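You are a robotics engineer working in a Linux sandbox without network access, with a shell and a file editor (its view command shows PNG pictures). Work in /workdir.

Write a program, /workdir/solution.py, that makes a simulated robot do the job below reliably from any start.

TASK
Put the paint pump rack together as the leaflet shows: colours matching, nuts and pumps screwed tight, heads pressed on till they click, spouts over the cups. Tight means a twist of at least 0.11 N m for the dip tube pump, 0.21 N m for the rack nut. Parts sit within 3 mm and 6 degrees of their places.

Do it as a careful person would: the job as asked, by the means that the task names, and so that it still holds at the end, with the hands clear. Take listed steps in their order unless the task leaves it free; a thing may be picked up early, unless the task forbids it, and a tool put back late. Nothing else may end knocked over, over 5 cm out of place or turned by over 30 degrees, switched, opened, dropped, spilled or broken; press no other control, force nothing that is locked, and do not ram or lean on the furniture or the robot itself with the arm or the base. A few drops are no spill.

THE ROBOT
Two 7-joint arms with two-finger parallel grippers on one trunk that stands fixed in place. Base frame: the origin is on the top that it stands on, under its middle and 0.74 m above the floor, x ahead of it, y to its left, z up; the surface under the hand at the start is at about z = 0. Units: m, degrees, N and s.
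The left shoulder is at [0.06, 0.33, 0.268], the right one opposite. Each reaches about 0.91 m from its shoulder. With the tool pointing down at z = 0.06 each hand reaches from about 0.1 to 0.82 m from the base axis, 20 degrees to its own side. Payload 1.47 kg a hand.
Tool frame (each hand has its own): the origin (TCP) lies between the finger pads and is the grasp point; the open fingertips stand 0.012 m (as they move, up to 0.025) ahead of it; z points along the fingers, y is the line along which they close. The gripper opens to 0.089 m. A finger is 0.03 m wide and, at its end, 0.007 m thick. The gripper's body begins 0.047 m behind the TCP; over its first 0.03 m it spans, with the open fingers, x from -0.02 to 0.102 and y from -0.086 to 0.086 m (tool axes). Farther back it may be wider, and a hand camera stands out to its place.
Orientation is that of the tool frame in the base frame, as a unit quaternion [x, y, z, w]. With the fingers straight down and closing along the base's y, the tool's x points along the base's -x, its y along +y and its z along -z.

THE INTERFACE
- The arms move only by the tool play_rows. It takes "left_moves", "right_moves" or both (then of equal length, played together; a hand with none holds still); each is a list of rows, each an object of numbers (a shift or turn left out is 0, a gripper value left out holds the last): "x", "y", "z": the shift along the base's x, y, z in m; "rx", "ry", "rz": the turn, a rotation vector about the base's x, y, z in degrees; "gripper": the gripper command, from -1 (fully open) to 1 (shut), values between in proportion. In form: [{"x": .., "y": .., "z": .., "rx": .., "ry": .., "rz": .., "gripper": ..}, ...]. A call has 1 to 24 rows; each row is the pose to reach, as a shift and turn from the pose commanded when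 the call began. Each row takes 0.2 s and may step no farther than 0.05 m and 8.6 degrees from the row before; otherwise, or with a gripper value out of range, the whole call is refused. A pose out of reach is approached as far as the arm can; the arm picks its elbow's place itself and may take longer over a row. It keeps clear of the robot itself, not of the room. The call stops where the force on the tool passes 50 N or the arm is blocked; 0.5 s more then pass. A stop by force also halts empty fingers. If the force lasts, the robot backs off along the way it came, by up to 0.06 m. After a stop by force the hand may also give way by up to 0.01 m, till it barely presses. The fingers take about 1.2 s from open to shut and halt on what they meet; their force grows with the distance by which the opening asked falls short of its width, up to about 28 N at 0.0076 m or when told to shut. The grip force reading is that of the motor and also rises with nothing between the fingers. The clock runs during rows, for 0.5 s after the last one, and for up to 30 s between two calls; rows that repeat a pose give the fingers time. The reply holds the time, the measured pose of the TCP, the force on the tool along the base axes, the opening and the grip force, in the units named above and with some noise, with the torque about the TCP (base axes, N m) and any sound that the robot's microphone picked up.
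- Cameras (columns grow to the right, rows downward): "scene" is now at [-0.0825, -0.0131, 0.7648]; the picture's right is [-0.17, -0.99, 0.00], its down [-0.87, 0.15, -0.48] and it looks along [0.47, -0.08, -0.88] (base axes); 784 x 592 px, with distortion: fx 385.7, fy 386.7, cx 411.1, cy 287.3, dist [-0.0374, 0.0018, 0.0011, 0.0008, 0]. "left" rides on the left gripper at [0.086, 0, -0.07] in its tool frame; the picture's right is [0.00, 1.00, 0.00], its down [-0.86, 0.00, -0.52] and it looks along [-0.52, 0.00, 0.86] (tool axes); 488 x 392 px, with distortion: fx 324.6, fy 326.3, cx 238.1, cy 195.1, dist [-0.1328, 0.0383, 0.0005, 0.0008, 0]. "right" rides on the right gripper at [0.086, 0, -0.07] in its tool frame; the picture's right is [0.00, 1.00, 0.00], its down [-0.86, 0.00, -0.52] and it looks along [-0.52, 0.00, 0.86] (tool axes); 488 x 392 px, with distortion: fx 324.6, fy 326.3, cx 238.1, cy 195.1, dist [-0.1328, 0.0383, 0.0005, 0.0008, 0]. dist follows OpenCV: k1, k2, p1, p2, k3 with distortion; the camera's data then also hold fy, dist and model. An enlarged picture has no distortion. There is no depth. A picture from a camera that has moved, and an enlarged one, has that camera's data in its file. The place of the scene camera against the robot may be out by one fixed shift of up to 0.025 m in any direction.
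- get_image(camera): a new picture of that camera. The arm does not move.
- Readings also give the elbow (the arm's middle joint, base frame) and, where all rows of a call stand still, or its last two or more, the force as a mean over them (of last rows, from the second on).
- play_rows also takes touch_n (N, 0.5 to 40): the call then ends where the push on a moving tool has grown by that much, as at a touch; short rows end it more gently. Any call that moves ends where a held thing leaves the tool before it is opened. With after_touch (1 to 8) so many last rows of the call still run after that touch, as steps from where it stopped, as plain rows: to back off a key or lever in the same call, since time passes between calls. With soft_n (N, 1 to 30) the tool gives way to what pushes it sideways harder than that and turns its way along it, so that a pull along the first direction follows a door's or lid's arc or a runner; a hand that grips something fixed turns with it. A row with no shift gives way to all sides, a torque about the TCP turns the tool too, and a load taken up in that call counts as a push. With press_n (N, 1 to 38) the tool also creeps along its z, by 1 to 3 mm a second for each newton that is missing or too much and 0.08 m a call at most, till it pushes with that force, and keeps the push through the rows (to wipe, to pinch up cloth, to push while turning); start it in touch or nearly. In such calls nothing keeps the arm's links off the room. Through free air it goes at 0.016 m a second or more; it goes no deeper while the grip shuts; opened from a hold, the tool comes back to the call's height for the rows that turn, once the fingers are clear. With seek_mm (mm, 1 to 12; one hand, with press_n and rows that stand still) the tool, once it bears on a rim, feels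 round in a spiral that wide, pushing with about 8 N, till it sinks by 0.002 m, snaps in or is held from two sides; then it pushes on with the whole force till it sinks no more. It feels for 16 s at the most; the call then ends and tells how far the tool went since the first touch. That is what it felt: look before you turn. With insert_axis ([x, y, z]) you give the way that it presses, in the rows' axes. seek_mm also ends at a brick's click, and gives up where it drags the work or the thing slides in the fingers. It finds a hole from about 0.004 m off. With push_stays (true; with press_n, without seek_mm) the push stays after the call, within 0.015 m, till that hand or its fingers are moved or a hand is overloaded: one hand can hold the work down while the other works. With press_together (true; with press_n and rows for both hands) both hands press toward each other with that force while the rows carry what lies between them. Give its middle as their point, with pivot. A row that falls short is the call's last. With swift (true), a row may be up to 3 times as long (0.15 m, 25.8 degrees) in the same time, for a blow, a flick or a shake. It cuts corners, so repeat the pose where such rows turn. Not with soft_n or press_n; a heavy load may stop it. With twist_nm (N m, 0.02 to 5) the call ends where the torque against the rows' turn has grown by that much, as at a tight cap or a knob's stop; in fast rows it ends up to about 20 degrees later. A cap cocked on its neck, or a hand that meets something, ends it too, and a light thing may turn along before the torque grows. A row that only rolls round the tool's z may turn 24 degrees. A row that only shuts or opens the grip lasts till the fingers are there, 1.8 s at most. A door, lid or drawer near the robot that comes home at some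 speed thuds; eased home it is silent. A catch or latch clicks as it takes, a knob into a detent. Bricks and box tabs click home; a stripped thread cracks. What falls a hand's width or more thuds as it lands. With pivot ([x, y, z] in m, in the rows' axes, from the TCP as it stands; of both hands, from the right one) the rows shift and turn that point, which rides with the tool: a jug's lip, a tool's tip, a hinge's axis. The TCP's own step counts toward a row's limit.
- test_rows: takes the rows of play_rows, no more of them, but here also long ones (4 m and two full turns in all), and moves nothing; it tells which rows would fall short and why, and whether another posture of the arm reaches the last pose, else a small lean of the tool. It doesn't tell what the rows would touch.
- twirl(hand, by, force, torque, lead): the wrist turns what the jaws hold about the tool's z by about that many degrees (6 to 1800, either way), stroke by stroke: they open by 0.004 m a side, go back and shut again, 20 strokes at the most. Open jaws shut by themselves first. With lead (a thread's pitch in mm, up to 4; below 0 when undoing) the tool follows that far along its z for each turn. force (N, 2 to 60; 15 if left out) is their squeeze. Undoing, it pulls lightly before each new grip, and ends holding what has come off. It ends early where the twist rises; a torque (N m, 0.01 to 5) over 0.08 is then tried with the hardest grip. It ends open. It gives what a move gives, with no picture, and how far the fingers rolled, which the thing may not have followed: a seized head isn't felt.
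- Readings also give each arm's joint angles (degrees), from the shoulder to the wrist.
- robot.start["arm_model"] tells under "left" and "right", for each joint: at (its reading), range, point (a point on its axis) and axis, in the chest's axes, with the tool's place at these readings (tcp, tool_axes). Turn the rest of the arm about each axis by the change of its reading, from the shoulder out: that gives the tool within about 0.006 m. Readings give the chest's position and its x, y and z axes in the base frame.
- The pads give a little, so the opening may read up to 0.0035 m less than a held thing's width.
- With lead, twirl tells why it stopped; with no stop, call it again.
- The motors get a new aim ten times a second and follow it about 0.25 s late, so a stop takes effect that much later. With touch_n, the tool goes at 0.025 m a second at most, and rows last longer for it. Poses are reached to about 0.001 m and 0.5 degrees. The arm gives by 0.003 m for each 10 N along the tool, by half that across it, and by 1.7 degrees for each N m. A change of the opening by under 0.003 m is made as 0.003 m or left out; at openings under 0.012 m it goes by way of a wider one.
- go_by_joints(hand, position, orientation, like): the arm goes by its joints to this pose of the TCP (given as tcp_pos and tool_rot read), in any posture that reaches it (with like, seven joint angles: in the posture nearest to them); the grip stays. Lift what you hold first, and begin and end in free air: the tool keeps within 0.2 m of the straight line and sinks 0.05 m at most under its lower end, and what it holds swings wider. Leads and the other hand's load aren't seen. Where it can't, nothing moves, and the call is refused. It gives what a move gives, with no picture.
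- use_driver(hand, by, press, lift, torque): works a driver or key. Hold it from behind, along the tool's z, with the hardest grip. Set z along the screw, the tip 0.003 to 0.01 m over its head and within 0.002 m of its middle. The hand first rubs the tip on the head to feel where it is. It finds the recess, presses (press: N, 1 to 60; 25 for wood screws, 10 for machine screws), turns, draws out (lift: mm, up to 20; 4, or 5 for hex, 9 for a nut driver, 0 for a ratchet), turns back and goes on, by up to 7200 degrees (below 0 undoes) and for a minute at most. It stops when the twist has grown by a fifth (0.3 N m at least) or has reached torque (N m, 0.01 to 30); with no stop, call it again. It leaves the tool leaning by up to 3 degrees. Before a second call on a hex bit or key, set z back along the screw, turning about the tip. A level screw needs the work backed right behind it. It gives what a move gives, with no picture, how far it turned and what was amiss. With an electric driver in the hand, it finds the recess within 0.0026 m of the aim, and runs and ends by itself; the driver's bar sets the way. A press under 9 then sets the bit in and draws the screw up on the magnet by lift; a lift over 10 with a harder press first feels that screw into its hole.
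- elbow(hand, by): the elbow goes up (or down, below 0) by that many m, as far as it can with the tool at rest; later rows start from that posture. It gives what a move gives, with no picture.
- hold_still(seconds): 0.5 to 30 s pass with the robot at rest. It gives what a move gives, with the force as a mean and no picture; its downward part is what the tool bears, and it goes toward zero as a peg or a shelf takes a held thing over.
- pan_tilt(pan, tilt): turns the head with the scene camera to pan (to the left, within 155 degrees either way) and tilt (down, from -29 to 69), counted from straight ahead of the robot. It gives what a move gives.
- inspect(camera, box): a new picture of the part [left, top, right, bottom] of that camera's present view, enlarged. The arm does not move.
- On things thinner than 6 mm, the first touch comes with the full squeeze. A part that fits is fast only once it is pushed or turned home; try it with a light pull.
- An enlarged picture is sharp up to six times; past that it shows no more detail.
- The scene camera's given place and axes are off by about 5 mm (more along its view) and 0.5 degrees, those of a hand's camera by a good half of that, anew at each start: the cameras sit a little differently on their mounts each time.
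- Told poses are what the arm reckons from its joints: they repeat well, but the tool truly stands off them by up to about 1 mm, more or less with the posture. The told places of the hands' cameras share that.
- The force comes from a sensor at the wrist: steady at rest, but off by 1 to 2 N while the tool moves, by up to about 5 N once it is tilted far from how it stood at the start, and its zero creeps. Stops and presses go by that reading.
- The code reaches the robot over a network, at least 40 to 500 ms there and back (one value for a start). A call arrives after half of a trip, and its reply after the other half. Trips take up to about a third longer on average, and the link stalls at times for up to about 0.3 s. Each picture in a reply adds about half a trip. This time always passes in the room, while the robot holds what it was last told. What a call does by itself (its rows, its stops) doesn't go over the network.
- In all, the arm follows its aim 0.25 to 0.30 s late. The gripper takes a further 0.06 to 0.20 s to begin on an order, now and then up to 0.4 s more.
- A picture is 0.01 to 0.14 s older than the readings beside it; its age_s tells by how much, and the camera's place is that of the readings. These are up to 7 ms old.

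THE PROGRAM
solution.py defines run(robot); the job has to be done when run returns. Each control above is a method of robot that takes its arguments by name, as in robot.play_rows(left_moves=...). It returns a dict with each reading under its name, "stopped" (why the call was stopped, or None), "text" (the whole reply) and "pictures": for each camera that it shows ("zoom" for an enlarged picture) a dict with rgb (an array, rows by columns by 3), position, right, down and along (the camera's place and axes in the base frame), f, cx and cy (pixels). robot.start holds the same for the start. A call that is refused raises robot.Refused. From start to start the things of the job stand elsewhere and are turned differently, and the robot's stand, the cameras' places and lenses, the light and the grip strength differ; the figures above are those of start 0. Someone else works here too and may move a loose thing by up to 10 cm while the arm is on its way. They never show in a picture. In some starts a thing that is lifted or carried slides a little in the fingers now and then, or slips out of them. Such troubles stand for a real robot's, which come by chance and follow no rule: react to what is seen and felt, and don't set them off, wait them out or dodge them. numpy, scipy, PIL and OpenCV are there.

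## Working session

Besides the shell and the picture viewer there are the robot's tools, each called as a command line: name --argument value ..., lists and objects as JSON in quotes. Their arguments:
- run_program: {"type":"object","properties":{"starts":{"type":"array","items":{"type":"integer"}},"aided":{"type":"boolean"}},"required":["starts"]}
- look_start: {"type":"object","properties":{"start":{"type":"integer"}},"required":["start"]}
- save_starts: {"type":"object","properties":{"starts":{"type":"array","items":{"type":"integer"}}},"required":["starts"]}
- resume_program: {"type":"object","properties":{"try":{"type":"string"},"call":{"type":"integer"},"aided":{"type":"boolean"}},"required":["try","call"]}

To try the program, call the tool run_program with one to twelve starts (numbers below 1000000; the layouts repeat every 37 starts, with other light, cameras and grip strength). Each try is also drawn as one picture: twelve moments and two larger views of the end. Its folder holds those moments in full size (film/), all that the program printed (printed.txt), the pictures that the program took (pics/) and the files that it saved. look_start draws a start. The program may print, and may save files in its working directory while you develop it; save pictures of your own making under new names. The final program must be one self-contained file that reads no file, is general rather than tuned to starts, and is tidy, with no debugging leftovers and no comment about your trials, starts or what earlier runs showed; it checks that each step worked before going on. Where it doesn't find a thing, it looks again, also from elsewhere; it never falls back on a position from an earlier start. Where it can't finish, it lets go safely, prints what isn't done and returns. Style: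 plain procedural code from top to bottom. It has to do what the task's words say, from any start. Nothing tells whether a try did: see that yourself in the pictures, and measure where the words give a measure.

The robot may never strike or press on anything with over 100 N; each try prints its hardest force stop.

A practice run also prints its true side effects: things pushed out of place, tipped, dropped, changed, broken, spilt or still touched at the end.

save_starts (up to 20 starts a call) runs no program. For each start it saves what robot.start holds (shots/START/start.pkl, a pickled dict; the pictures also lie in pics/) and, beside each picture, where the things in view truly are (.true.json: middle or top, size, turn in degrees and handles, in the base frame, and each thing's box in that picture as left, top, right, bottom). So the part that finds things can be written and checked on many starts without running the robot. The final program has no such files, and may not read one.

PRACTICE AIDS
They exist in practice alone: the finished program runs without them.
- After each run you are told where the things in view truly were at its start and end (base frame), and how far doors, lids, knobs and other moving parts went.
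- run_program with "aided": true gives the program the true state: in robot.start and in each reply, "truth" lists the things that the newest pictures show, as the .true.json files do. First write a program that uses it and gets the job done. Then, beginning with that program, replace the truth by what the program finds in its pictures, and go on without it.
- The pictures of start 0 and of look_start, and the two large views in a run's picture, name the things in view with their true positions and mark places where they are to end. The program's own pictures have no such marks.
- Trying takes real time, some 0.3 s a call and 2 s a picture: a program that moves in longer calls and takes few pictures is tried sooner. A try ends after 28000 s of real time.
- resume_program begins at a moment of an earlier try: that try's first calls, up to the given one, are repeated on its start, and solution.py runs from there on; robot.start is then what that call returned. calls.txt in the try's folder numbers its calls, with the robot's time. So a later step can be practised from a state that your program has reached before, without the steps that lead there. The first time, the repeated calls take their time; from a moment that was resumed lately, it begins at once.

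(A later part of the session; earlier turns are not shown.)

```bash
cd /workdir; cat src/10_head.py src/20_shapes.py src/25_looks.py
```

```text
"""Puts the paint pump rack together: bottles, neck plate, nuts, pumps, cups, heads.

Poses are 4 x 4 matrices in the base frame, lengths are in metres and angles in degrees.
Every thing is found by laying its outline over pictures, and every move is checked against
a model of the things, the room and the robot before it is made.
"""
import contextlib
import functools
import itertools

import cv2
import numpy as np
from scipy.spatial.transform import Rotation

X, Y, Z = np.eye(3)
HANDS = ("left", "right")
OTHER = {"left": "right", "right": "left"}
MIRROR = {"left": -1, "right": 1}
COLOURS = ("red", "yellow", "blue")
FULL_OPEN = 0.0888
PARKED = np.array([90.0, -12, 0, 28, 0, 0, 0])
RANDOM = np.random.default_rng(0)

ROBOT = {}   # the link to the robot, its last reading, arm models and camera corrections
THINGS = {}  # name -> kind, colour and pose of every thing that has been found
HELD = {}    # hand -> name of the thing that it holds, and that thing's pose in the tool frame


class Trouble(Exception):
    """A step did not go as planned."""


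# ---------------------------------------------------------------- geometry

def dot(a, b):
    return np.einsum("...i,...i", a, b)


def length(v):
    return np.sqrt(dot(v, v))


def unit(v):
    return v / np.maximum(length(v), 1e-12)[..., None]


def shift(x=0.0, y=0.0, z=0.0):
    x, y, z = np.broadcast_arrays(x, y, z)
    pose = np.tile(np.eye(4), x.shape + (1, 1))
    pose[..., :3, 3] = np.stack([x, y, z], -1)
    return pose


def turn(axis, degrees):
    angle = np.radians(np.asarray(degrees, float))[..., None, None]
    k = np.cross(np.eye(3), axis)
    pose = np.tile(np.eye(4), angle.shape[:-2] + (1, 1))
    pose[..., :3, :3] += np.sin(angle) * k + (1 - np.cos(angle)) * (k @ k)
    return pose


def place_of(pose):
    return pose[..., :3, 3]


def moved(pose, by):
    by = np.asarray(by, float)
    return shift(by[..., 0], by[..., 1], by[..., 2]) @ pose


def rotated(pose, vectors):
    return vectors @ np.swapaxes(pose[..., :3, :3], -1, -2)


def carried(pose, points):
    return rotated(pose, points) + pose[..., None, :3, 3]


def twisted(pose, by, rotation_vector):
    """The pose shifted, and turned about its own origin; both are given in base axes."""
    result = moved(pose, by)
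    result[:3, :3] = Rotation.from_rotvec(rotation_vector).as_matrix() @ pose[:3, :3]
    return result


def difference(target, pose):
    """The shift, and the turn as a rotation vector in degrees, that lead to the target."""
    spin = Rotation.from_matrix(target[:3, :3] @ pose[:3, :3].T).as_rotvec(degrees=True)
    return place_of(target) - place_of(pose), spin


def distance(a, b):
    return length(place_of(a) - place_of(b))


def alike(a, b, reach, degrees):
    """Whether the poses are within that distance and angle of each other."""
    trace = (a[..., :3, :3] * b[..., :3, :3]).sum((-1, -2))
    return (distance(a, b) < reach) & (trace > 1 + 2 * np.cos(np.radians(degrees)))


def angle_between(a, b):
    return np.degrees(np.arccos(np.clip(dot(unit(a), unit(b)), -1, 1)))


def heading(vector):
    return np.degrees(np.arctan2(vector[..., 1], vector[..., 0]))


def combinations(*values):
    """All combinations of the values, as one flat array for each argument."""
    return [grid.ravel() for grid in np.meshgrid(*values, indexing="ij")]


# ---------------------------------------------------------------- shapes
# A solid is a pose, half sizes and the radius by which its edges along z are rounded.

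def block(x, y, z, rounding=0.0):
    low, high = np.sort([x, y, z]).T
    return shift(*(low + high) / 2), (high - low) / 2, rounding


def rod(radius, z, x=0.0, y=0.0):
    return block((x - radius, x + radius), (y - radius, y + radius), z, radius)


def placed(pose, solids):
    return [(pose @ at, half, rounding) for at, half, rounding in solids]


def both(half):
    return -half, half


# The rack's origin lies on the table under its middle pocket, with the cup rings toward -x.
POCKET_Y = {"red": 0.085, "yellow": 0.0, "blue": -0.085}
POST_Y = (0.15, -0.15)
RING_X = -0.058
BASE_TOP, POCKET_TOP, RING_TOP = 0.017, 0.0378, 0.0253
POST_TOP, PLATE_TOP, STUD_TOP = 0.114, 0.122, 0.131
BOTTLE_HEIGHT = 0.122
NECK_TOP = BASE_TOP + BOTTLE_HEIGHT
TUBE_LENGTH, COLLAR_TOP, STEM_TOP = 0.091, 0.0215, 0.0485
STAND_TOP, STAND_HOLES = 0.107, (-0.065, 0, 0.065)
LEAFLET_LEAN = 30.0

# For each kind: its height on the finished rack, the height at which it comes to rest before
# it is screwed or pressed home, the height at which it may first touch, and its play sideways.
FITS = {"bottle": (BASE_TOP, BASE_TOP, POCKET_TOP, 0.0018),
        "plate": (POST_TOP, POST_TOP, NECK_TOP, 0.0012),
        "nut": (PLATE_TOP, STUD_TOP, STUD_TOP, 0.0013),
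        "pump": (0.124, 0.1315, NECK_TOP + TUBE_LENGTH, 0.0009),
        "cup": (BASE_TOP, BASE_TOP, RING_TOP, 0.0015),
        "head": (0.160, 0.171, 0.1725, 0.0014)}

# Things stand on their origin. A pump's origin is the middle of its collar's lower rim,
# a head's spout points along x, and the leaflet's origin is the middle of its lower edge.
SOLIDS = {
    "rack": [block((-0.090, 0.042), both(0.17), (0, BASE_TOP))]
    + [block(both(0.031), (y - 0.031, y + 0.031), (0, POCKET_TOP)) for y in POCKET_Y.values()]
    + [rod(0.021, (0, RING_TOP), RING_X, y) for y in POCKET_Y.values()]
    + [rod(0.008, (0, POST_TOP), 0, y) for y in POST_Y]
    + [rod(0.004, (POST_TOP, STUD_TOP), 0, y) for y in POST_Y],
    "bottle": [block(both(0.026), both(0.026), (0, 0.094), 0.005),
               rod(0.0135, (0.094, BOTTLE_HEIGHT))],
    "plate": [solid for side in (1, -1) for solid in (
        block((0.015 * side, 0.0235 * side), both(0.168), (0, 0.008)),
        block(both(0.015), (0.015 * side, 0.07 * side), (0, 0.008)),
        block(both(0.015), (0.1 * side, 0.143 * side), (0, 0.008)))],
    "nut": [rod(0.011, (0, 0.006)), rod(0.0155, (0.006, 0.020))],
    "pump": [rod(0.019, (0, COLLAR_TOP)), rod(0.008, (-0.028, 0.028)),
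             rod(0.0045, (0.028, STEM_TOP)), rod(0.003, (-TUBE_LENGTH, -0.028))],
    "cup": [rod(0.0175, (0, 0.02)), rod(0.020, (0.02, 0.04))],
    "head": [rod(0.013, (0, 0.02)), rod(0.015, (0.02, 0.027)), rod(0.005, (0.008, 0.02), 0.056)]
    + placed(shift(z=0.019) @ turn(Y, 90), [rod(0.004, (0.012, 0.057))]),
    "stand": [block(both(0.041), both(0.11), (0, 0.012)),
              block(both(0.025), both(0.11), (0.098, STAND_TOP)),
              block(both(0.025), both(0.11), (0.045, 0.052)),
              block(both(0.025), (0.1, 0.11), (0, STAND_TOP)),
              block(both(0.025), (-0.11, -0.1), (0, STAND_TOP))],
    "leaflet": placed(turn(Y, LEAFLET_LEAN), [block((-0.004, 0.06), both(0.212), (0, 0.303))]),
}
MAST = [rod(0.048, (0, 0.09)), block((-0.11, 0.075), both(0.036), (0.085, 0.125))] + placed(
    shift(z=0.11) @ turn(Y, -15.5), [rod(0.024, (0, 0.62))]) + [
    block((-0.2, -0.03), both(0.08), (0.68, 0.85))]
TABLE = [block(both(2.0), both(2.0), (-0.5, 0))]


def balls_in(solid, radius):
    """Balls (x, y, z, radius) that line a solid from within."""
    at, half, rounding = solid
    radius = min(radius, half.min())
    inner = half - radius
    counts = np.ceil(2 * inner / max(1.3 * radius, 0.0075) - 1e-6).astype(int) + 1
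    points = np.stack(combinations(*map(np.linspace, -inner, inner, counts)), -1)
    points = points[(np.abs(points) >= inner - 1e-9).any(1)]
    if rounding > radius:
        core = np.clip(points[:, :2], rounding - half[:2], half[:2] - rounding)
        out = points[:, :2] - core
        points[:, :2] = core + unit(out) * np.minimum(length(out), rounding - radius)[:, None]
    return np.c_[carried(at, points), np.full(len(points), radius)]


def ball_row(start, end, radius, count):
    points = np.moveaxis(np.linspace(start, end, count), 0, -2)
    return np.concatenate([points, np.full(points.shape[:-1] + (1,), radius)], -1)


def balls_at(pose, balls):
    points = carried(pose, balls[:, :3])
    return np.concatenate([points, np.broadcast_to(balls[:, 3:], points.shape[:-1] + (1,))], -1)


@functools.cache
def thing_balls(kind):
    return np.concatenate([balls_in(solid, 0.012) for solid in SOLIDS[kind]])


def fingertip(opening):
    """How far the fingertips stand ahead of the TCP; they swing on links."""
    return np.sqrt(0.055 ** 2 - (opening / 2 - 0.0089) ** 2) - 0.030


def hand_balls(opening):
    """The gripper and its camera, in the tool frame."""
    y, tip = opening / 2, fingertip(opening)
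    knuckle = (0, y + 0.044, tip - 0.067)
    finger = np.concatenate([
        balls_in(block(both(0.015), (y, y + 0.007), (tip - 0.037, tip)), 0.0005),
        balls_in(block(both(0.009), (y + 0.007, y + 0.014), (tip - 0.040, tip - 0.009)), 0.003),
        balls_in(block(both(0.016), (y + 0.001, y + 0.018), (tip - 0.050, tip - 0.034)), 0.008),
        ball_row((0, y + 0.014, tip - 0.042), knuckle, 0.008, 5),
        ball_row(knuckle, (0, 0.045, -0.078), 0.008, 4)])
    return np.concatenate([
        finger, finger * (1, -1, 1, 1),
        balls_in(block((-0.024, 0.031), both(0.053), (-0.085, -0.046)), 0.014),
        balls_in(block(both(0.038), both(0.05), (-0.165, -0.075)), 0.028),
        balls_in(block((-0.058, -0.028), both(0.017), (-0.122, -0.078)), 0.011),
        balls_in(block((0.072, 0.108), both(0.017), (-0.098, -0.061)), 0.012),
        ball_row((0.04, 0, -0.117), (0.072, 0, -0.094), 0.008, 4),
        [(0, 0.042, -0.16, 0.012)]])


# ---------------------------------------------------------------- looks
# An outline is a table of points on edges. An edge shows where just one of its two faces is
# turned to the eye; its tint says how its inner side differs in colour from its outer one.
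# An edge with a radius stands for the flank of a round body, and lies on that body's axis.

TINTS = {"any": (0, 0, 0), "light": (0.58, 0.58, 0.58), "dark": (-0.58, -0.58, -0.58),
         "red": (0.8, -0.4, -0.4), "yellow": (0.4, 0.4, -0.8), "blue": (-0.6, -0.2, 0.8),
         "wood": (0.7, 0, -0.7)}
NONE = np.zeros(3)


def edge_rows(points, tangents, face, other, out, tint, radius=0.0, slope=0.0):
    columns = np.broadcast_arrays(points, tangents, face, other, out, TINTS[tint])
    return np.column_stack([*columns, radius * np.ones(len(points)), np.full(len(points), slope)])


def ring(radius, z, tint, role="top", x=0.0, y=0.0, count=24):
    """A circle round z: a mark on a face, or the rim or the foot of a round body."""
    out = rotated(turn(Z, (np.arange(count) + 0.5) * 360 / count), X[None])[:, 0]
    face, other = {"top": (Z, NONE), "bottom": (-Z, NONE), "rim": (Z, out), "foot": (-Z, out)}[role]
    return edge_rows((x, y, z) + radius * out, np.cross(Z, out), face, other, out, tint)


def flanks(start, end, radii, tint, count=6):
    start, end = np.array(start, float), np.array(end, float)
    slope = (radii[1] - radii[0]) / length(end - start)
    return np.concatenate([
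        edge_rows(np.linspace(start, end, count), unit(end - start), Z + X, -Z - X, NONE, tint,
                  side * np.linspace(*radii, count), slope) for side in (1, -1)])


def box_edges(solid, tint, spacing, marks=()):
    """A block's outline; the edges round the faces named in marks show as printed lines."""
    at, half, rounding = solid
    rows = []
    for a, b in itertools.combinations([*np.eye(3), *-np.eye(3)], 2):
        tangent = np.cross(a, b)
        if not tangent.any():
            continue
        span = np.abs(tangent) @ half
        steps = np.linspace(-0.8, 0.8, max(round(2 * span / spacing), 2))[:, None] * span
        radius = rounding * abs(tangent[2])
        points = carried(at, (a + b) * (half - radius) + steps * tangent)
        marked = [face for face in marks if max(face @ a, face @ b) > 0]
        if marks and not marked:
            continue
        faces = (marked[0], NONE, a + b - marked[0]) if marked else (a, b, a + b)
        rows.append(edge_rows(points, *rotated(at, np.array([tangent, *faces])), tint, radius))
    return np.concatenate(rows)


def patch(tint, x, y, z, normal=NONE):
    """Points at which a thing shows a colour; without a normal they show from all sides."""
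    return tint, np.stack(combinations(x, y, z), -1), normal


@functools.cache
def looks_of(kind, colour):
    """A thing's outline and its patches of colour."""
    if kind == "rack":
        edges = [box_edges(block((-0.089, 0.041), both(0.1692), (0.003, BASE_TOP)), "dark", 0.02)]
        patches = [patch("dark", (-0.07, -0.03, 0.02), (-0.13, -0.042, 0.042, 0.13), BASE_TOP, Z)]
        for tint, y in POCKET_Y.items():
            pocket = box_edges(block(both(0.0311), (y - 0.0311, y + 0.0311),
                                     (BASE_TOP, POCKET_TOP)), tint, 0.01)
            edges += [pocket[pocket[:, 2] > BASE_TOP + 0.002],
                      ring(0.0208, RING_TOP, "light", "rim", RING_X, y, 20)]
            patches += [patch(tint, both(0.029), (y - 0.015, y + 0.015), POCKET_TOP - 0.002),
                        patch(tint, both(0.015), (y - 0.029, y + 0.029), POCKET_TOP - 0.002)]
        edges += [flanks((0, y, 0.05), (0, y, 0.108), (0.008, 0.008), "any") for y in POST_Y]
    elif kind == "cup ring":
        edges = [ring(0.0209, RING_TOP, "light", "rim"), ring(0.0171, RING_TOP, "dark"),
                 ring(0.0207, BASE_TOP, "light", "foot")]
        patches = []
    elif kind == "bottle":
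        label = (0.022, 0.0775)
        edges = [ring(0.0128, BOTTLE_HEIGHT, "light", "rim"), ring(0.0108, BOTTLE_HEIGHT, "dark"),
                 box_edges(block(both(0.026), both(0.018), label), colour, 0.012, (X, -X)),
                 box_edges(block(both(0.018), both(0.026), label), colour, 0.012, (Y, -Y))]
        body = box_edges(block(both(0.026), both(0.026), (0.0006, 0.094), 0.008), "any", 0.012)
        edges.append(body[body[:, 2] < 0.09])
        patches = [patch(colour, *np.where(side[:2, None], 0.026 * side[:2, None], both(0.014)),
                         (0.028, 0.045, 0.072), side) for side in (X, -X, Y, -Y)]
    elif kind == "plate":
        slab = block(both(0.0235), both(0.168), (0, 0.008))
        edges = [box_edges(slab, "any", 0.012, (Z, -Z)), box_edges(slab, "any", 0.024, (X, -X))]
        for z, face in ((0.008, "top"), (0, "bottom")):
            edges += [ring(0.015, z, "any", face, y=y, count=16) for y in POCKET_Y.values()]
            edges += [ring(0.0045, z, "any", face, y=y, count=10) for y in POST_Y]
        patches = []
    elif kind == "nut":
        edges = [ring(0.006, 0.02, "yellow"), ring(0.0148, 0.019, "dark", "rim", count=20),
                 ring(0.0148, 0.0065, "dark", "foot", count=12),
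                 flanks(0.008 * Z, 0.017 * Z, (0.0152, 0.0152), "dark", 3),
                 ring(0.011, 0, "dark", "foot", count=12)]
        patches = [patch("dark", both(0.0075), both(0.0075), z, side)
                   for z, side in ((0.02, Z), (0.0065, -Z))]
        patches += [patch("dark", *0.015 * side[:2], 0.013, side) for side in (X, -X, Y, -Y)]
    elif kind == "pump":
        edges = [flanks(0.002 * Z, 0.014 * Z, (0.019, 0.019), colour),
                 ring(0.0183, 0, colour, "foot", count=16),
                 ring(0.0168, COLLAR_TOP - 0.001, colour, "rim", count=16),
                 flanks(-0.019 * Z, -0.004 * Z, (0.008, 0.008), "light", 4),
                 flanks(-0.029 * Z, -0.022 * Z, (0.0038, 0.007), "light", 2),
                 flanks(-0.088 * Z, -0.033 * Z, (0.0027, 0.0027), "light", 10),
                 flanks(0.03 * Z, 0.045 * Z, (0.0045, 0.0045), "light", 4),
                 ring(0.0035, STEM_TOP - 0.0003, "light", "rim", count=6),
                 ring(0.002, -TUBE_LENGTH, "light", "foot", count=4)]
        patches = [patch(colour, both(0.01), both(0.01), (0.007, 0.014))]
    elif kind == "cup":
        edges = [ring(0.0199, 0.0403, "light", "rim"), ring(0.0189, 0.0403, "dark"),
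                 flanks(0.006 * Z, 0.035 * Z, (0.0157, 0.0192), "any", 4),
                 ring(0.0154, 0, "any", "foot", count=12)]
        patches = []
    elif kind == "head":
        edges = [ring(0.0147, 0.0252, colour, "rim"), ring(0.0129, 0, colour, "foot", count=16),
                 flanks(0.002 * Z, 0.013 * Z, (0.0129, 0.0129), colour, 3),
                 flanks((0.02, 0, 0.0193), (0.049, 0, 0.0193), (0.0039, 0.0039), colour, 8),
                 flanks((0.0555, 0, 0.015), (0.0575, 0, 0.01), (0.0035, 0.0035), colour, 2)]
        patches = [patch(colour, both(0.007), both(0.007), 0.02),
                   patch(colour, (0.025, 0.035, 0.045, 0.052), 0, 0.0193)]
    elif kind == "stand":
        edges = [box_edges(SOLIDS["stand"][0], "wood", 0.02),
                 box_edges(SOLIDS["stand"][1], "any", 0.015, (Z,))]
        edges += [ring(0.009, STAND_TOP, "any", y=y, count=10) for y in STAND_HOLES]
        patches = [patch("wood", both(0.017), np.linspace(-0.1, 0.1, 6), STAND_TOP, Z)]
    else:
        sheet = placed(turn(Y, LEAFLET_LEAN), [block((0, 0.001), both(0.21), (0.002, 0.299))])
        edges, patches = [box_edges(sheet[0], "light", 0.015, (-X,))], []
    return np.concatenate(edges), patches


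def outline(rows, eye):
    """The outline's points as seen from the eye, their outward normals, and which of them show."""
    points, tangent, face, other, out = (rows[:, i:i + 3] for i in range(0, 15, 3))
    radius, slope = rows[:, 18:19], rows[:, 19:]
    sight = eye[..., None, :] - points
    along = dot(sight, tangent)[..., None]
    square = sight - along * tangent
    far = np.maximum(length(square), 1e-6)[..., None]
    side = np.cross(tangent, square / far)
    side *= np.sign(dot(side, out)[..., None] + 1e-6 * radius)
    lean = np.clip((np.abs(radius) + slope * along) / far, -1, 1)
    normals = lean * square / far + np.sqrt(1 - lean ** 2) * side
    sight = unit(sight)
    shows = np.where(other.any(1), (dot(sight, face) > 0) != (dot(sight, other) > 0),
                     dot(sight, face) > 0.2) & (np.abs(lean[..., 0]) < 0.8)
    return points + np.abs(radius) * normals, unit(normals - slope * tangent), shows
```

```bash
cd /workdir; cat src/30_arm.py src/40_motion.py src/50_camera.py
```

```text
# ---------------------------------------------------------------- kinematics and clearance

def forward(hand, joints):
    """Tool poses, and points on and directions of the joint axes, for rows of joint angles."""
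    model = ROBOT["arms"][hand]
    frame = np.tile(ROBOT["chest"], joints.shape[:-1] + (1, 1))
    points, axes = [], []
    for i in range(7):
        point, axis = np.array(model["point"][i]), unit(np.array(model["axis"][i]))
        points.append(frame[..., :3, :3] @ point + place_of(frame))
        axes.append(frame[..., :3, :3] @ axis)
        step = turn(axis, joints[..., i] - model["at"][i])
        step[..., :3, 3] = point - step[..., :3, :3] @ point
        frame = frame @ step
    tool = shift(*model["tcp"])
    tool[:3, :3] = Rotation.from_matrix(np.transpose(model["tool_axes"])).as_matrix()
    return frame @ tool, np.stack(points, -2), np.stack(axes, -2)


def joint_room(hand, joints):
    low, high = np.transpose(ROBOT["arms"][hand]["range"])
    return np.minimum(joints - low, high - joints)


def inverse(hand, poses, joints, rounds, relax=0.0):
    """Joint angles near the given ones that reach the poses, and whether they do reach them.
    With relax, the spare freedom is used to bring the elbow upright."""
    low, high = np.transpose(ROBOT["arms"][hand]["range"])
    for i in range(rounds + 1):
        tool, points, axes = forward(hand, joints)
        spin = Rotation.from_matrix(poses[:, :3, :3] @ np.swapaxes(tool[:, :3, :3], 1, 2))
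        error = np.c_[place_of(poses) - place_of(tool), 0.3 * spin.as_rotvec()]
        if i == rounds:
            return joints, length(error) < 0.001
        lever = np.cross(axes, place_of(tool)[:, None] - points)
        slopes = np.concatenate([lever, 0.3 * axes], 2)
        jacobian = np.swapaxes(slopes, 1, 2)
        wish = -np.radians(joints) * (0, 0, 1, 0, 0.2, 0, 0) * relax * (i < rounds - 6)
        rest = error[..., None] - jacobian @ wish[..., None]
        step = slopes @ np.linalg.solve(jacobian @ slopes + 2e-4 * np.eye(6), rest)
        step = np.degrees(step[..., 0] + wish)
        step /= np.maximum(1, np.abs(step).max(1, keepdims=True) / 30)
        joints = np.clip(joints + step, low + 4, high - 4)


def foot_of(hand):
    return carried(ROBOT["chest"], np.array(ROBOT["arms"][hand]["point"][:1]))[0] * (1, 1, 0)


def arm_balls(hand, joints):
    """The arm's links as two sets of balls: shoulder and upper arm, and all beyond."""
    tool, points, axes = forward(hand, joints)
    shoulder, elbow, wrist, flange = (points[..., i, :] for i in (1, 3, 4, 6))
    side2, side4, side6 = (MIRROR[hand] * axes[..., i, :] for i in (1, 3, 5))
    up = unit(points[..., 2, :] - shoulder)
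    ahead = axes[..., 4, :] * np.sign(dot(axes[..., 4, :], wrist - elbow))[..., None]
    bend = flange - 0.097 * tool[..., :3, 2]
    upper = [ball_row(shoulder - 0.01 * side2, shoulder + 0.08 * side2, 0.05, 3),
             ball_row(shoulder + 0.08 * side2 + 0.05 * up,
                      shoulder + 0.075 * side2 + 0.1 * up, 0.05, 2),
             ball_row(shoulder + 0.1 * up, shoulder + 0.24 * up, 0.046, 4)]
    lower = [ball_row(elbow + 0.025 * side4, elbow - 0.055 * side4, 0.046, 3),
             ball_row(wrist - 0.26 * ahead - 0.055 * side4, wrist - 0.26 * ahead, 0.044, 2),
             ball_row(wrist - 0.21 * ahead, wrist - 0.13 * ahead, 0.044, 3),
             ball_row(wrist - 0.1 * ahead - 0.04 * side6, wrist - 0.05 * side6, 0.04, 4),
             ball_row(wrist, bend, 0.043, 3), ball_row(bend, flange, 0.041, 4)]
    return np.concatenate(upper, -2), np.concatenate(lower, -2)


def solids_gap(balls, solids, enough=0.05):
    """The least gap between each set of balls and the solids, counted up to enough."""
    flat = balls.reshape(-1, 4).astype(np.float32)
    gaps = np.full(len(flat), enough, np.float32)
    reach = enough + flat[:, 3].max()
    low, high = flat[:, :3].min(0) - reach, flat[:, :3].max(0) + reach
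    for at, half, rounding in solids:
        extent = np.abs(at[:3, :3]) @ half
        if (place_of(at) - extent > high).any() or (place_of(at) + extent < low).any():
            continue
        frame = np.linalg.inv(at).astype(np.float32)
        x, y, z = np.abs(frame[:3, :3] @ flat[:, :3].T + frame[:3, 3:]) - np.float32(half)[:, None]
        near = np.flatnonzero(np.maximum(np.maximum(x, y), z) < reach)
        x, y, z = x[near] + rounding, y[near] + rounding, z[near]
        out = np.hypot(np.maximum(x, 0), np.maximum(y, 0)) + np.minimum(np.maximum(x, y), 0)
        out -= rounding
        gap = np.hypot(np.maximum(out, 0), np.maximum(z, 0)) + np.minimum(np.maximum(out, z), 0)
        gaps[near] = np.minimum(gaps[near], gap - flat[near, 3])
    return gaps.reshape(balls.shape[:-1]).min(-1)


def balls_gap(a, b):
    squares = (dot(a[..., :3], a[..., :3])[..., :, None] + dot(b[..., :3], b[..., :3])[..., None, :]
               - 2 * a[..., :3] @ np.swapaxes(b[..., :3], -1, -2))
    gaps = np.sqrt(np.maximum(squares, 0)) - a[..., :, None, 3] - b[..., None, :, 3]
    return gaps.min((-1, -2))


def thing_solids(without=()):
    held = [name for name, _ in HELD.values()]
    return [solid for name, thing in THINGS.items() if name not in (*without, *held)
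            for solid in placed(thing["pose"], SOLIDS[thing["kind"]])]


def robot_solids(margin=0.024):
    """The parts of the robot that never move; it keeps its hands that far from the arms' feet."""
    return MAST + [solid for x, y, _ in map(foot_of, HANDS) for solid in (
        rod(0.064, (0, 0.012), x, y), rod(0.049 + margin, (0, 0.32), x, y),
        block((x - 0.11, x), (y - 0.03, y + 0.03), (0, 0.06)))]


def room_solids():
    """The board behind the work and the wall on its left, as near as they may be.
    Till the table has been looked over, all room in which things may stand counts as filled."""
    x, y = place_of(THINGS["rack"]["pose"])[:2] if "rack" in THINGS else (0.36, -0.3)
    wall = max(y + 0.69, foot_of("left")[1] + 0.16, ROBOT["leftmost"])
    solids = [block((x + 0.36, 2), both(2.0), (0, 2)), block(both(2.0), (wall, 2), (0, 2))]
    if not ROBOT["surveyed"]:
        solids.append(block(both(2.0), both(2.0), (-1, 0.16)))
    if not ROBOT["surveyed"] or "leaflet" not in THINGS:
        solids += placed(shift(x + 0.07) @ turn(Y, LEAFLET_LEAN),
                         [block((0, 0.2), both(2.0), (0, 0.31))])
    return solids


def arm_solids(hand, joints):
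    """An arm and its gripper, as something to keep away from."""
    gripper = np.array([(0, 0, -0.03, 0.09), (0, 0, -0.12, 0.07), (0.08, 0, -0.08, 0.04)])
    balls = np.concatenate([*arm_balls(hand, joints), balls_at(forward(hand, joints)[0], gripper)])
    return [rod(r + 0.005, (z - r, z + r), x, y) for x, y, z, r in balls]


def obstacles(hand, other_joints=PARKED):
    """What an arm has to keep away from while the other one is in that posture."""
    return thing_solids() + robot_solids() + room_solids() + arm_solids(OTHER[hand], other_joints)


def tool_balls(hand):
    """The gripper as it is now and what it holds, in the tool frame."""
    balls = hand_balls(opening_of(hand))
    if hand in HELD:
        name, hold = HELD[hand]
        balls = np.r_[balls, balls_at(hold, thing_balls(THINGS[name]["kind"]))]
    return balls


def arm_gap(hand, joints, solids):
    """The gap from the arm's links to the solids, and from its upper part to its own hand."""
    upper, lower = arm_balls(hand, joints)
    gripper = balls_at(forward(hand, joints)[0], hand_balls(0.05)[::3])
    return np.minimum.reduce([
        solids_gap(lower, solids + placed(shift(z=0.018), TABLE)),
        solids_gap(upper, room_solids()[:2] + MAST),
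        balls_gap(upper, np.concatenate([lower[..., -7:, :], gripper], -2))])


def gap_at(hand, joints, solids):
    """The gap that the arm, its gripper and its load keep in each of these postures."""
    balls = balls_at(forward(hand, joints)[0], tool_balls(hand))
    return np.minimum(arm_gap(hand, joints, solids), solids_gap(balls, solids + TABLE))


def postures(hand, paths, solids, near=None):
    """For each path of tool poses: the best joint angles along it, if need be near given ones,
    and their cost. The cost is infinite where the arm cannot follow the path."""
    count, stages = paths.shape[:2]
    azimuth = MIRROR[hand] * heading(place_of(paths[:, 0]) - foot_of(hand))
    starts = np.array([(0, 0, 0, 115, roll, bend, spin) for spin in (-120, 0, 120)
                       for roll, bend in ((0, 60), (80, 60), (-80, 60), (0, -30))], float)
    if (paths[:, 0, 2, 2] < -0.9).all():
        starts = starts[::4]
    if near is not None:
        starts = np.r_[starts, [near]]
    joints = np.tile(starts, (count, 1))
    joints[:, 0] = np.repeat(azimuth, len(starts))
    paths = np.repeat(paths, len(starts), 0)
    joints, reached = inverse(hand, paths[:, 0], joints, 28, relax=0.4)
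    rows, steps = np.flatnonzero(reached), [joints[reached]]
    costs, found = np.full(len(paths), np.inf), np.zeros((len(paths), stages, 7))
    if len(rows):
        fine = np.ones(len(rows), bool)
        for i in range(1, stages):
            joints, reached = inverse(hand, paths[rows, i], steps[-1], 5)
            fine &= reached & (np.abs(joints - steps[-1]).max(1) < 45)
            steps.append(joints)
        joints = np.stack(steps, 1)
        gap = arm_gap(hand, joints, solids).min(1)
        room = joint_room(hand, joints).min(1)
        room[:, 3] = np.minimum(room[:, 3] + 8, joints[..., 3].min(1) - 20)
        cost = (np.abs(joints[:, 0]) @ (0, 0.003, 0.01, 0, 0.004, 0, 0.001)
                + np.maximum(1 - room / 25, 0).max(1) * 2 + np.maximum(1 - gap / 0.035, 0) * 3)
        if near is not None:
            cost += np.abs(joints[:, 0] - near)[:, 2:].max(1) / 100
        costs[rows] = np.where(fine & (gap > 0.006), cost, np.inf)
        found[rows] = joints
    best = costs.reshape(count, -1).argmin(1) + np.arange(count) * len(starts)
    return found[best], costs[best]


# ---------------------------------------------------------------- moving

def command(name, **arguments):
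    reply = getattr(ROBOT["link"], name)(**arguments)
    if "left_tcp_pos" in reply:
        ROBOT["reading"] = reply
    ROBOT["sounds"] += "".join(reply["text"].partition("heard:")[2].splitlines()[:1])
    return reply


def tool_of(hand):
    pose = shift(*ROBOT["reading"][hand + "_tcp_pos"])
    pose[:3, :3] = Rotation.from_quat(ROBOT["reading"][hand + "_tool_rot"]).as_matrix()
    return pose


def joints_of(hand):
    return np.array(ROBOT["reading"][hand + "_joint angles"])


def opening_of(hand):
    return ROBOT["reading"][hand + "_width"]


def play(hand, rows, **options):
    return command("play_rows", **{hand + "_moves": rows}, **options)


def set_opening(hand, opening):
    play(hand, [{"gripper": float(np.clip(1 - 2 * opening / FULL_OPEN, -1, 1))}])


def row_of(by, spin):
    return dict(zip(("x", "y", "z", "rx", "ry", "rz"), np.r_[by, spin].tolist()))


def slide(hand, target, step=0.03, **options):
    """Moves the tool along a straight line, and tells whether something stopped it."""
    by, spin = difference(target, tool_of(hand))
    count = int(np.clip(np.ceil(max(length(by) / step, length(spin) / 6)), 1, 24))
    rows = [row_of(by * i / count, spin * i / count) for i in range(1, count + 1)]
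    return bool(play(hand, rows, **options)["stopped"])


def settle(hand, target, step=0.03):
    """Moves the tool through free air till it stands exactly at the target."""
    for _ in range(3):
        by, spin = difference(target, tool_of(hand))
        if length(by) < 0.0003 and length(spin) < 0.2:
            return
        slide(hand, target, step)
    if distance(target, tool_of(hand)) > 0.002:
        raise Trouble(f"the {hand} hand falls short of its aim")


def rise(hand, height, step=0.03):
    slide(hand, moved(tool_of(hand), height * Z), step)


def way_cost(hand, start, end, solids):
    """What it costs to go straight from one posture to another; tight ways cost much."""
    joints = np.linspace(start, end, int(np.abs(end - start).max() / 3) + 4)
    tools, gaps = forward(hand, joints)[0], gap_at(hand, joints, solids)
    if gaps.min() < min(0.012, gaps[0] - 0.002, gaps[-1] - 0.002):
        return np.inf
    tilt = np.ptp(angle_between((tools @ HELD[hand][1])[:, :3, 2], Z)) if hand in HELD else 0
    travelled = distance(tools[1:], tools[:-1]).sum()
    tightness = np.mean(np.maximum(1 - gaps / 0.05, 0) ** 2)
    return 0.25 + np.abs(end - start).max() / 200 + tilt / 30 + travelled * (0.5 + 60 * tightness)


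def cheapest_way(hand, stops, solids):
    """The best chain of stops that leads from the first one to the second, or None."""
    costs, ways, done = np.r_[0, np.full(len(stops) - 1, np.inf)], {0: []}, []
    while 1 not in done:
        i = min(set(range(len(stops))) - set(done), key=costs.__getitem__)
        if np.isinf(costs[i]):
            return None
        done.append(i)
        for j in set(range(len(stops))) - set(done):
            if costs[i] + 0.25 * (1 + (j != 1)) < min(costs[j] + 0.25 * (j != 1), costs[1]):
                cost = costs[i] + way_cost(hand, stops[i], stops[j], solids)
                if cost < costs[j]:
                    costs[j], ways[j] = cost, ways[i] + [stops[j]]
    return ways[1]


def find_way(hand, goal):
    """The postures by way of which the arm gets to the goal posture. Stops above both ends
    are tried first, and then stops that are strewn round the straight way as well."""
    solids = obstacles(hand, joints_of(OTHER[hand]))
    ends = np.array([joints_of(hand), goal])
    twice = np.r_[ends, ends]
    higher = moved(forward(hand, twice)[0], np.outer([0.1, 0.1, 0.2, 0.2], Z))
    higher, reached = inverse(hand, higher, twice, 12)
    aloft = [(azimuth, -25, 0, bend, 0, 60, spin) for bend in (60, 105)
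             for azimuth, spin in (ends[0, ::6], ends[1, ::6], (20, ends[:, 6].mean()))]
    strewn = np.repeat(np.linspace(*ends, 4), 100, 0)
    strewn = RANDOM.permutation(strewn + RANDOM.normal(0, 22, strewn.shape))
    strewn = strewn[(joint_room(hand, strewn).min(1) > 8) & (gap_at(hand, strewn, solids) > 0.03)]
    for count in (0, 20, 60):
        way = cheapest_way(hand, np.r_[ends, higher[reached], aloft, strewn[:count]], solids)
        if way:
            return way
    raise Trouble(f"the {hand} arm finds no free way")


def hop(hand, goal, splits=3):
    """Goes by the joints, in parts where the tool would stray far from a straight line."""
    joints = np.linspace(joints_of(hand), goal, 9)
    tools = forward(hand, joints)[0]
    places = place_of(tools)
    stray = length(places - np.linspace(places[0], places[-1], 9)).max()
    if not splits or (stray < 0.15 and places[:, 2].min() > places[::8, 2].min() - 0.03):
        try:
            reply = command("go_by_joints", hand=hand, position=places[-1].tolist(),
                            orientation=Rotation.from_matrix(tools[-1, :3, :3]).as_quat().tolist(),
                            like=goal.tolist())
        except ROBOT["link"].Refused as refusal:
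            if not splits:
                raise Trouble(f"the {hand} arm cannot go there: {refusal}") from None
        else:
            if reply["stopped"]:
                raise Trouble(f"the {hand} arm was stopped: {reply['stopped']}")
            return
    hop(hand, joints[4], splits - 1)
    hop(hand, goal, splits - 1)


def travel(hand, goal):
    for joints in find_way(hand, goal):
        hop(hand, joints)


def park(hand):
    """Stands the arm upright over its foot, out of the way of the other one."""
    if np.abs(joints_of(hand) - PARKED)[[1, 3, 5]].max() > 15:
        travel(hand, PARKED)


def bring(hand, joints):
    park(OTHER[hand])
    travel(hand, joints)
# ---------------------------------------------------------------- cameras
# A view holds a picture with its camera's data; camera poses have x right, y down and z along.

def project(view, points):
    """The pixels at which the points show."""
    local = (points - place_of(view["pose"])) @ view["pose"][:3, :3]
    x, y = np.moveaxis(local[..., :2] / np.maximum(local[..., 2:], 1e-3), -1, 0)
    k1, k2, p1, p2, k3 = view["dist"]
    r2 = np.minimum(x * x + y * y, 2.5)
    scale = 1 + r2 * (k1 + r2 * (k2 + r2 * k3))
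    return np.stack([view["cx"] + view["f"] * (x * scale + 2 * p1 * x * y + p2 * (r2 + 2 * x * x)),
                     view["cy"] + view["fy"] * (y * scale + 2 * p2 * x * y + p1 * (r2 + 2 * y * y))],
                    -1)


def camera_pose(picture):
    pose = shift(*picture["position"])
    axes = np.transpose([picture[key] for key in ("right", "down", "along")])
    pose[:3, :3] = Rotation.from_matrix(axes).as_matrix()
    return pose


def as_view(camera, picture):
    tools = {hand: tool_of(hand) for hand in HANDS}
    robot = [part for hand in HANDS for part in (
        balls_at(tools[hand], hand_balls(opening_of(hand))), *arm_balls(hand, joints_of(hand)))]
    robot += [balls_in(solid, 0.03) for solid in robot_solids(0) if place_of(solid[0])[2] < 0.6]
    told = camera_pose(picture)
    image = picture["rgb"] / ROBOT["white"][camera]
    return {"camera": camera, "image": np.float32(image / np.percentile(image.mean(2), 60)),
            "told": told, "pose": told @ ROBOT["mounts"][camera], "tools": tools,
            "held": dict(HELD), "robot": np.concatenate(robot),
            "f": picture["f"], "fy": picture.get("fy", picture["f"]), "cx": picture["cx"],
            "cy": picture["cy"], "dist": picture.get("dist", np.zeros(5))}


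def pose_in(view, name):
    """Where a thing was when the picture was taken."""
    for hand, (held, hold) in view["held"].items():
        if held == name:
            return view["tools"][hand] @ hold
    return THINGS[name]["pose"]


def picture(camera):
    return as_view(camera, command("get_image", camera=camera)["pictures"][camera])


def enlargement(camera, box):
    return as_view(camera, command("inspect", camera=camera, box=box)["pictures"]["zoom"])


def present_lens(camera):
    """The camera's data as it stands now, without a picture."""
    lens = dict(ROBOT["lenses"][camera])
    if camera in HANDS:
        lens["pose"] = tool_of(camera) @ lens["pose"]
    lens["pose"] = lens["pose"] @ ROBOT["mounts"][camera]
    return lens


def close_up(camera, point, width):
    """An enlarged picture of about that width round the point."""
    lens = present_lens(camera)
    size = np.array(lens["image"].shape[1::-1])
    share = width * lens["f"] / length(point - place_of(lens["pose"])) / size[0]
    if share > 0.8:
        return picture(camera)
    half = size * max(share, 1 / 6) / 2
    middle = np.clip(project(lens, point), half, size - half)
    return enlargement(camera, np.r_[middle - half, middle + half].astype(int).tolist())


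def aim_camera(point, direction, reach, hands):
    """Brings a hand's camera to look at the point from about that direction, and tells whose."""
    tilt, azimuth, roll, scale = combinations((0, 12, 25), range(0, 360, 60), range(0, 360, 30),
                                              (1, 1.3))
    keep = (tilt > 0) | (azimuth == 0)
    tilt, azimuth, roll, scale = tilt[keep], azimuth[keep], roll[keep], scale[keep]
    cameras = (shift(*point) @ turn(Z, heading(direction)) @ turn(Y, angle_between(direction, Z))
               @ turn(Z, azimuth) @ turn(Y, tilt) @ turn(Z, roll - azimuth)
               @ shift(z=reach * scale) @ turn(Y, 180))
    sight = ball_row(point + 0.02 * unit(place_of(cameras) - point), place_of(cameras), 0.006, 24)
    hidden = solids_gap(sight, thing_solids() + robot_solids(0)) < 0
    best = (np.inf,)
    for hand in hands:
        solids = obstacles(hand)
        tools = cameras @ np.linalg.inv(ROBOT["lenses"][hand]["pose"])
        costs = tilt / 12 + (scale - 1) * 3 + 6 * hidden + np.maximum(tools[:, 2, 2] + 0.6, 0) * 3
        costs[solids_gap(balls_at(tools, tool_balls(hand)), solids + TABLE) < 0.02] = np.inf
        for chosen in np.array_split(np.argsort(costs), 13):
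            if costs[chosen[0]] > best[0] - 1:
                break
            joints, strain = postures(hand, tools[chosen, None], solids)
            total = costs[chosen] + strain + np.abs(joints[:, 0] - joints_of(hand)).max(1) / 150
            best = min(best, (total.min(), hand, joints[total.argmin(), 0]), key=lambda b: b[0])
    if np.isinf(best[0]):
        raise Trouble("no camera can be brought to look there")
    bring(*best[1:])
    return best[1]


def wake(robot):
    """Takes in what the robot tells about itself at the start."""
    start = robot.start
    chest = shift(*start["chest position"])
    chest[:3, :3] = Rotation.from_matrix(np.transpose(start["chest axes"])).as_matrix()
    ROBOT.update(link=robot, reading=start, arms=start["arm_model"], chest=chest, lenses={},
                 mounts={camera: np.eye(4) for camera in (*HANDS, "scene")}, white={},
                 sounds="", failures=[], handled=set(), surveyed=False,
                 leftmost=start["left_tcp_pos"][1] + 0.15)
    for camera in ROBOT["mounts"]:
        rgb = start["pictures"][camera]["rgb"].reshape(-1, 3) + 1.0
        rgb = rgb[rgb.sum(1) > np.median(rgb.sum(1))]
        ROBOT["white"][camera] = np.median(rgb / rgb.sum(1, keepdims=True), 0)
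        lens = ROBOT["lenses"][camera] = as_view(camera, start["pictures"][camera])
        if camera in HANDS:
            lens["pose"] = np.linalg.inv(tool_of(camera)) @ lens["pose"]
```

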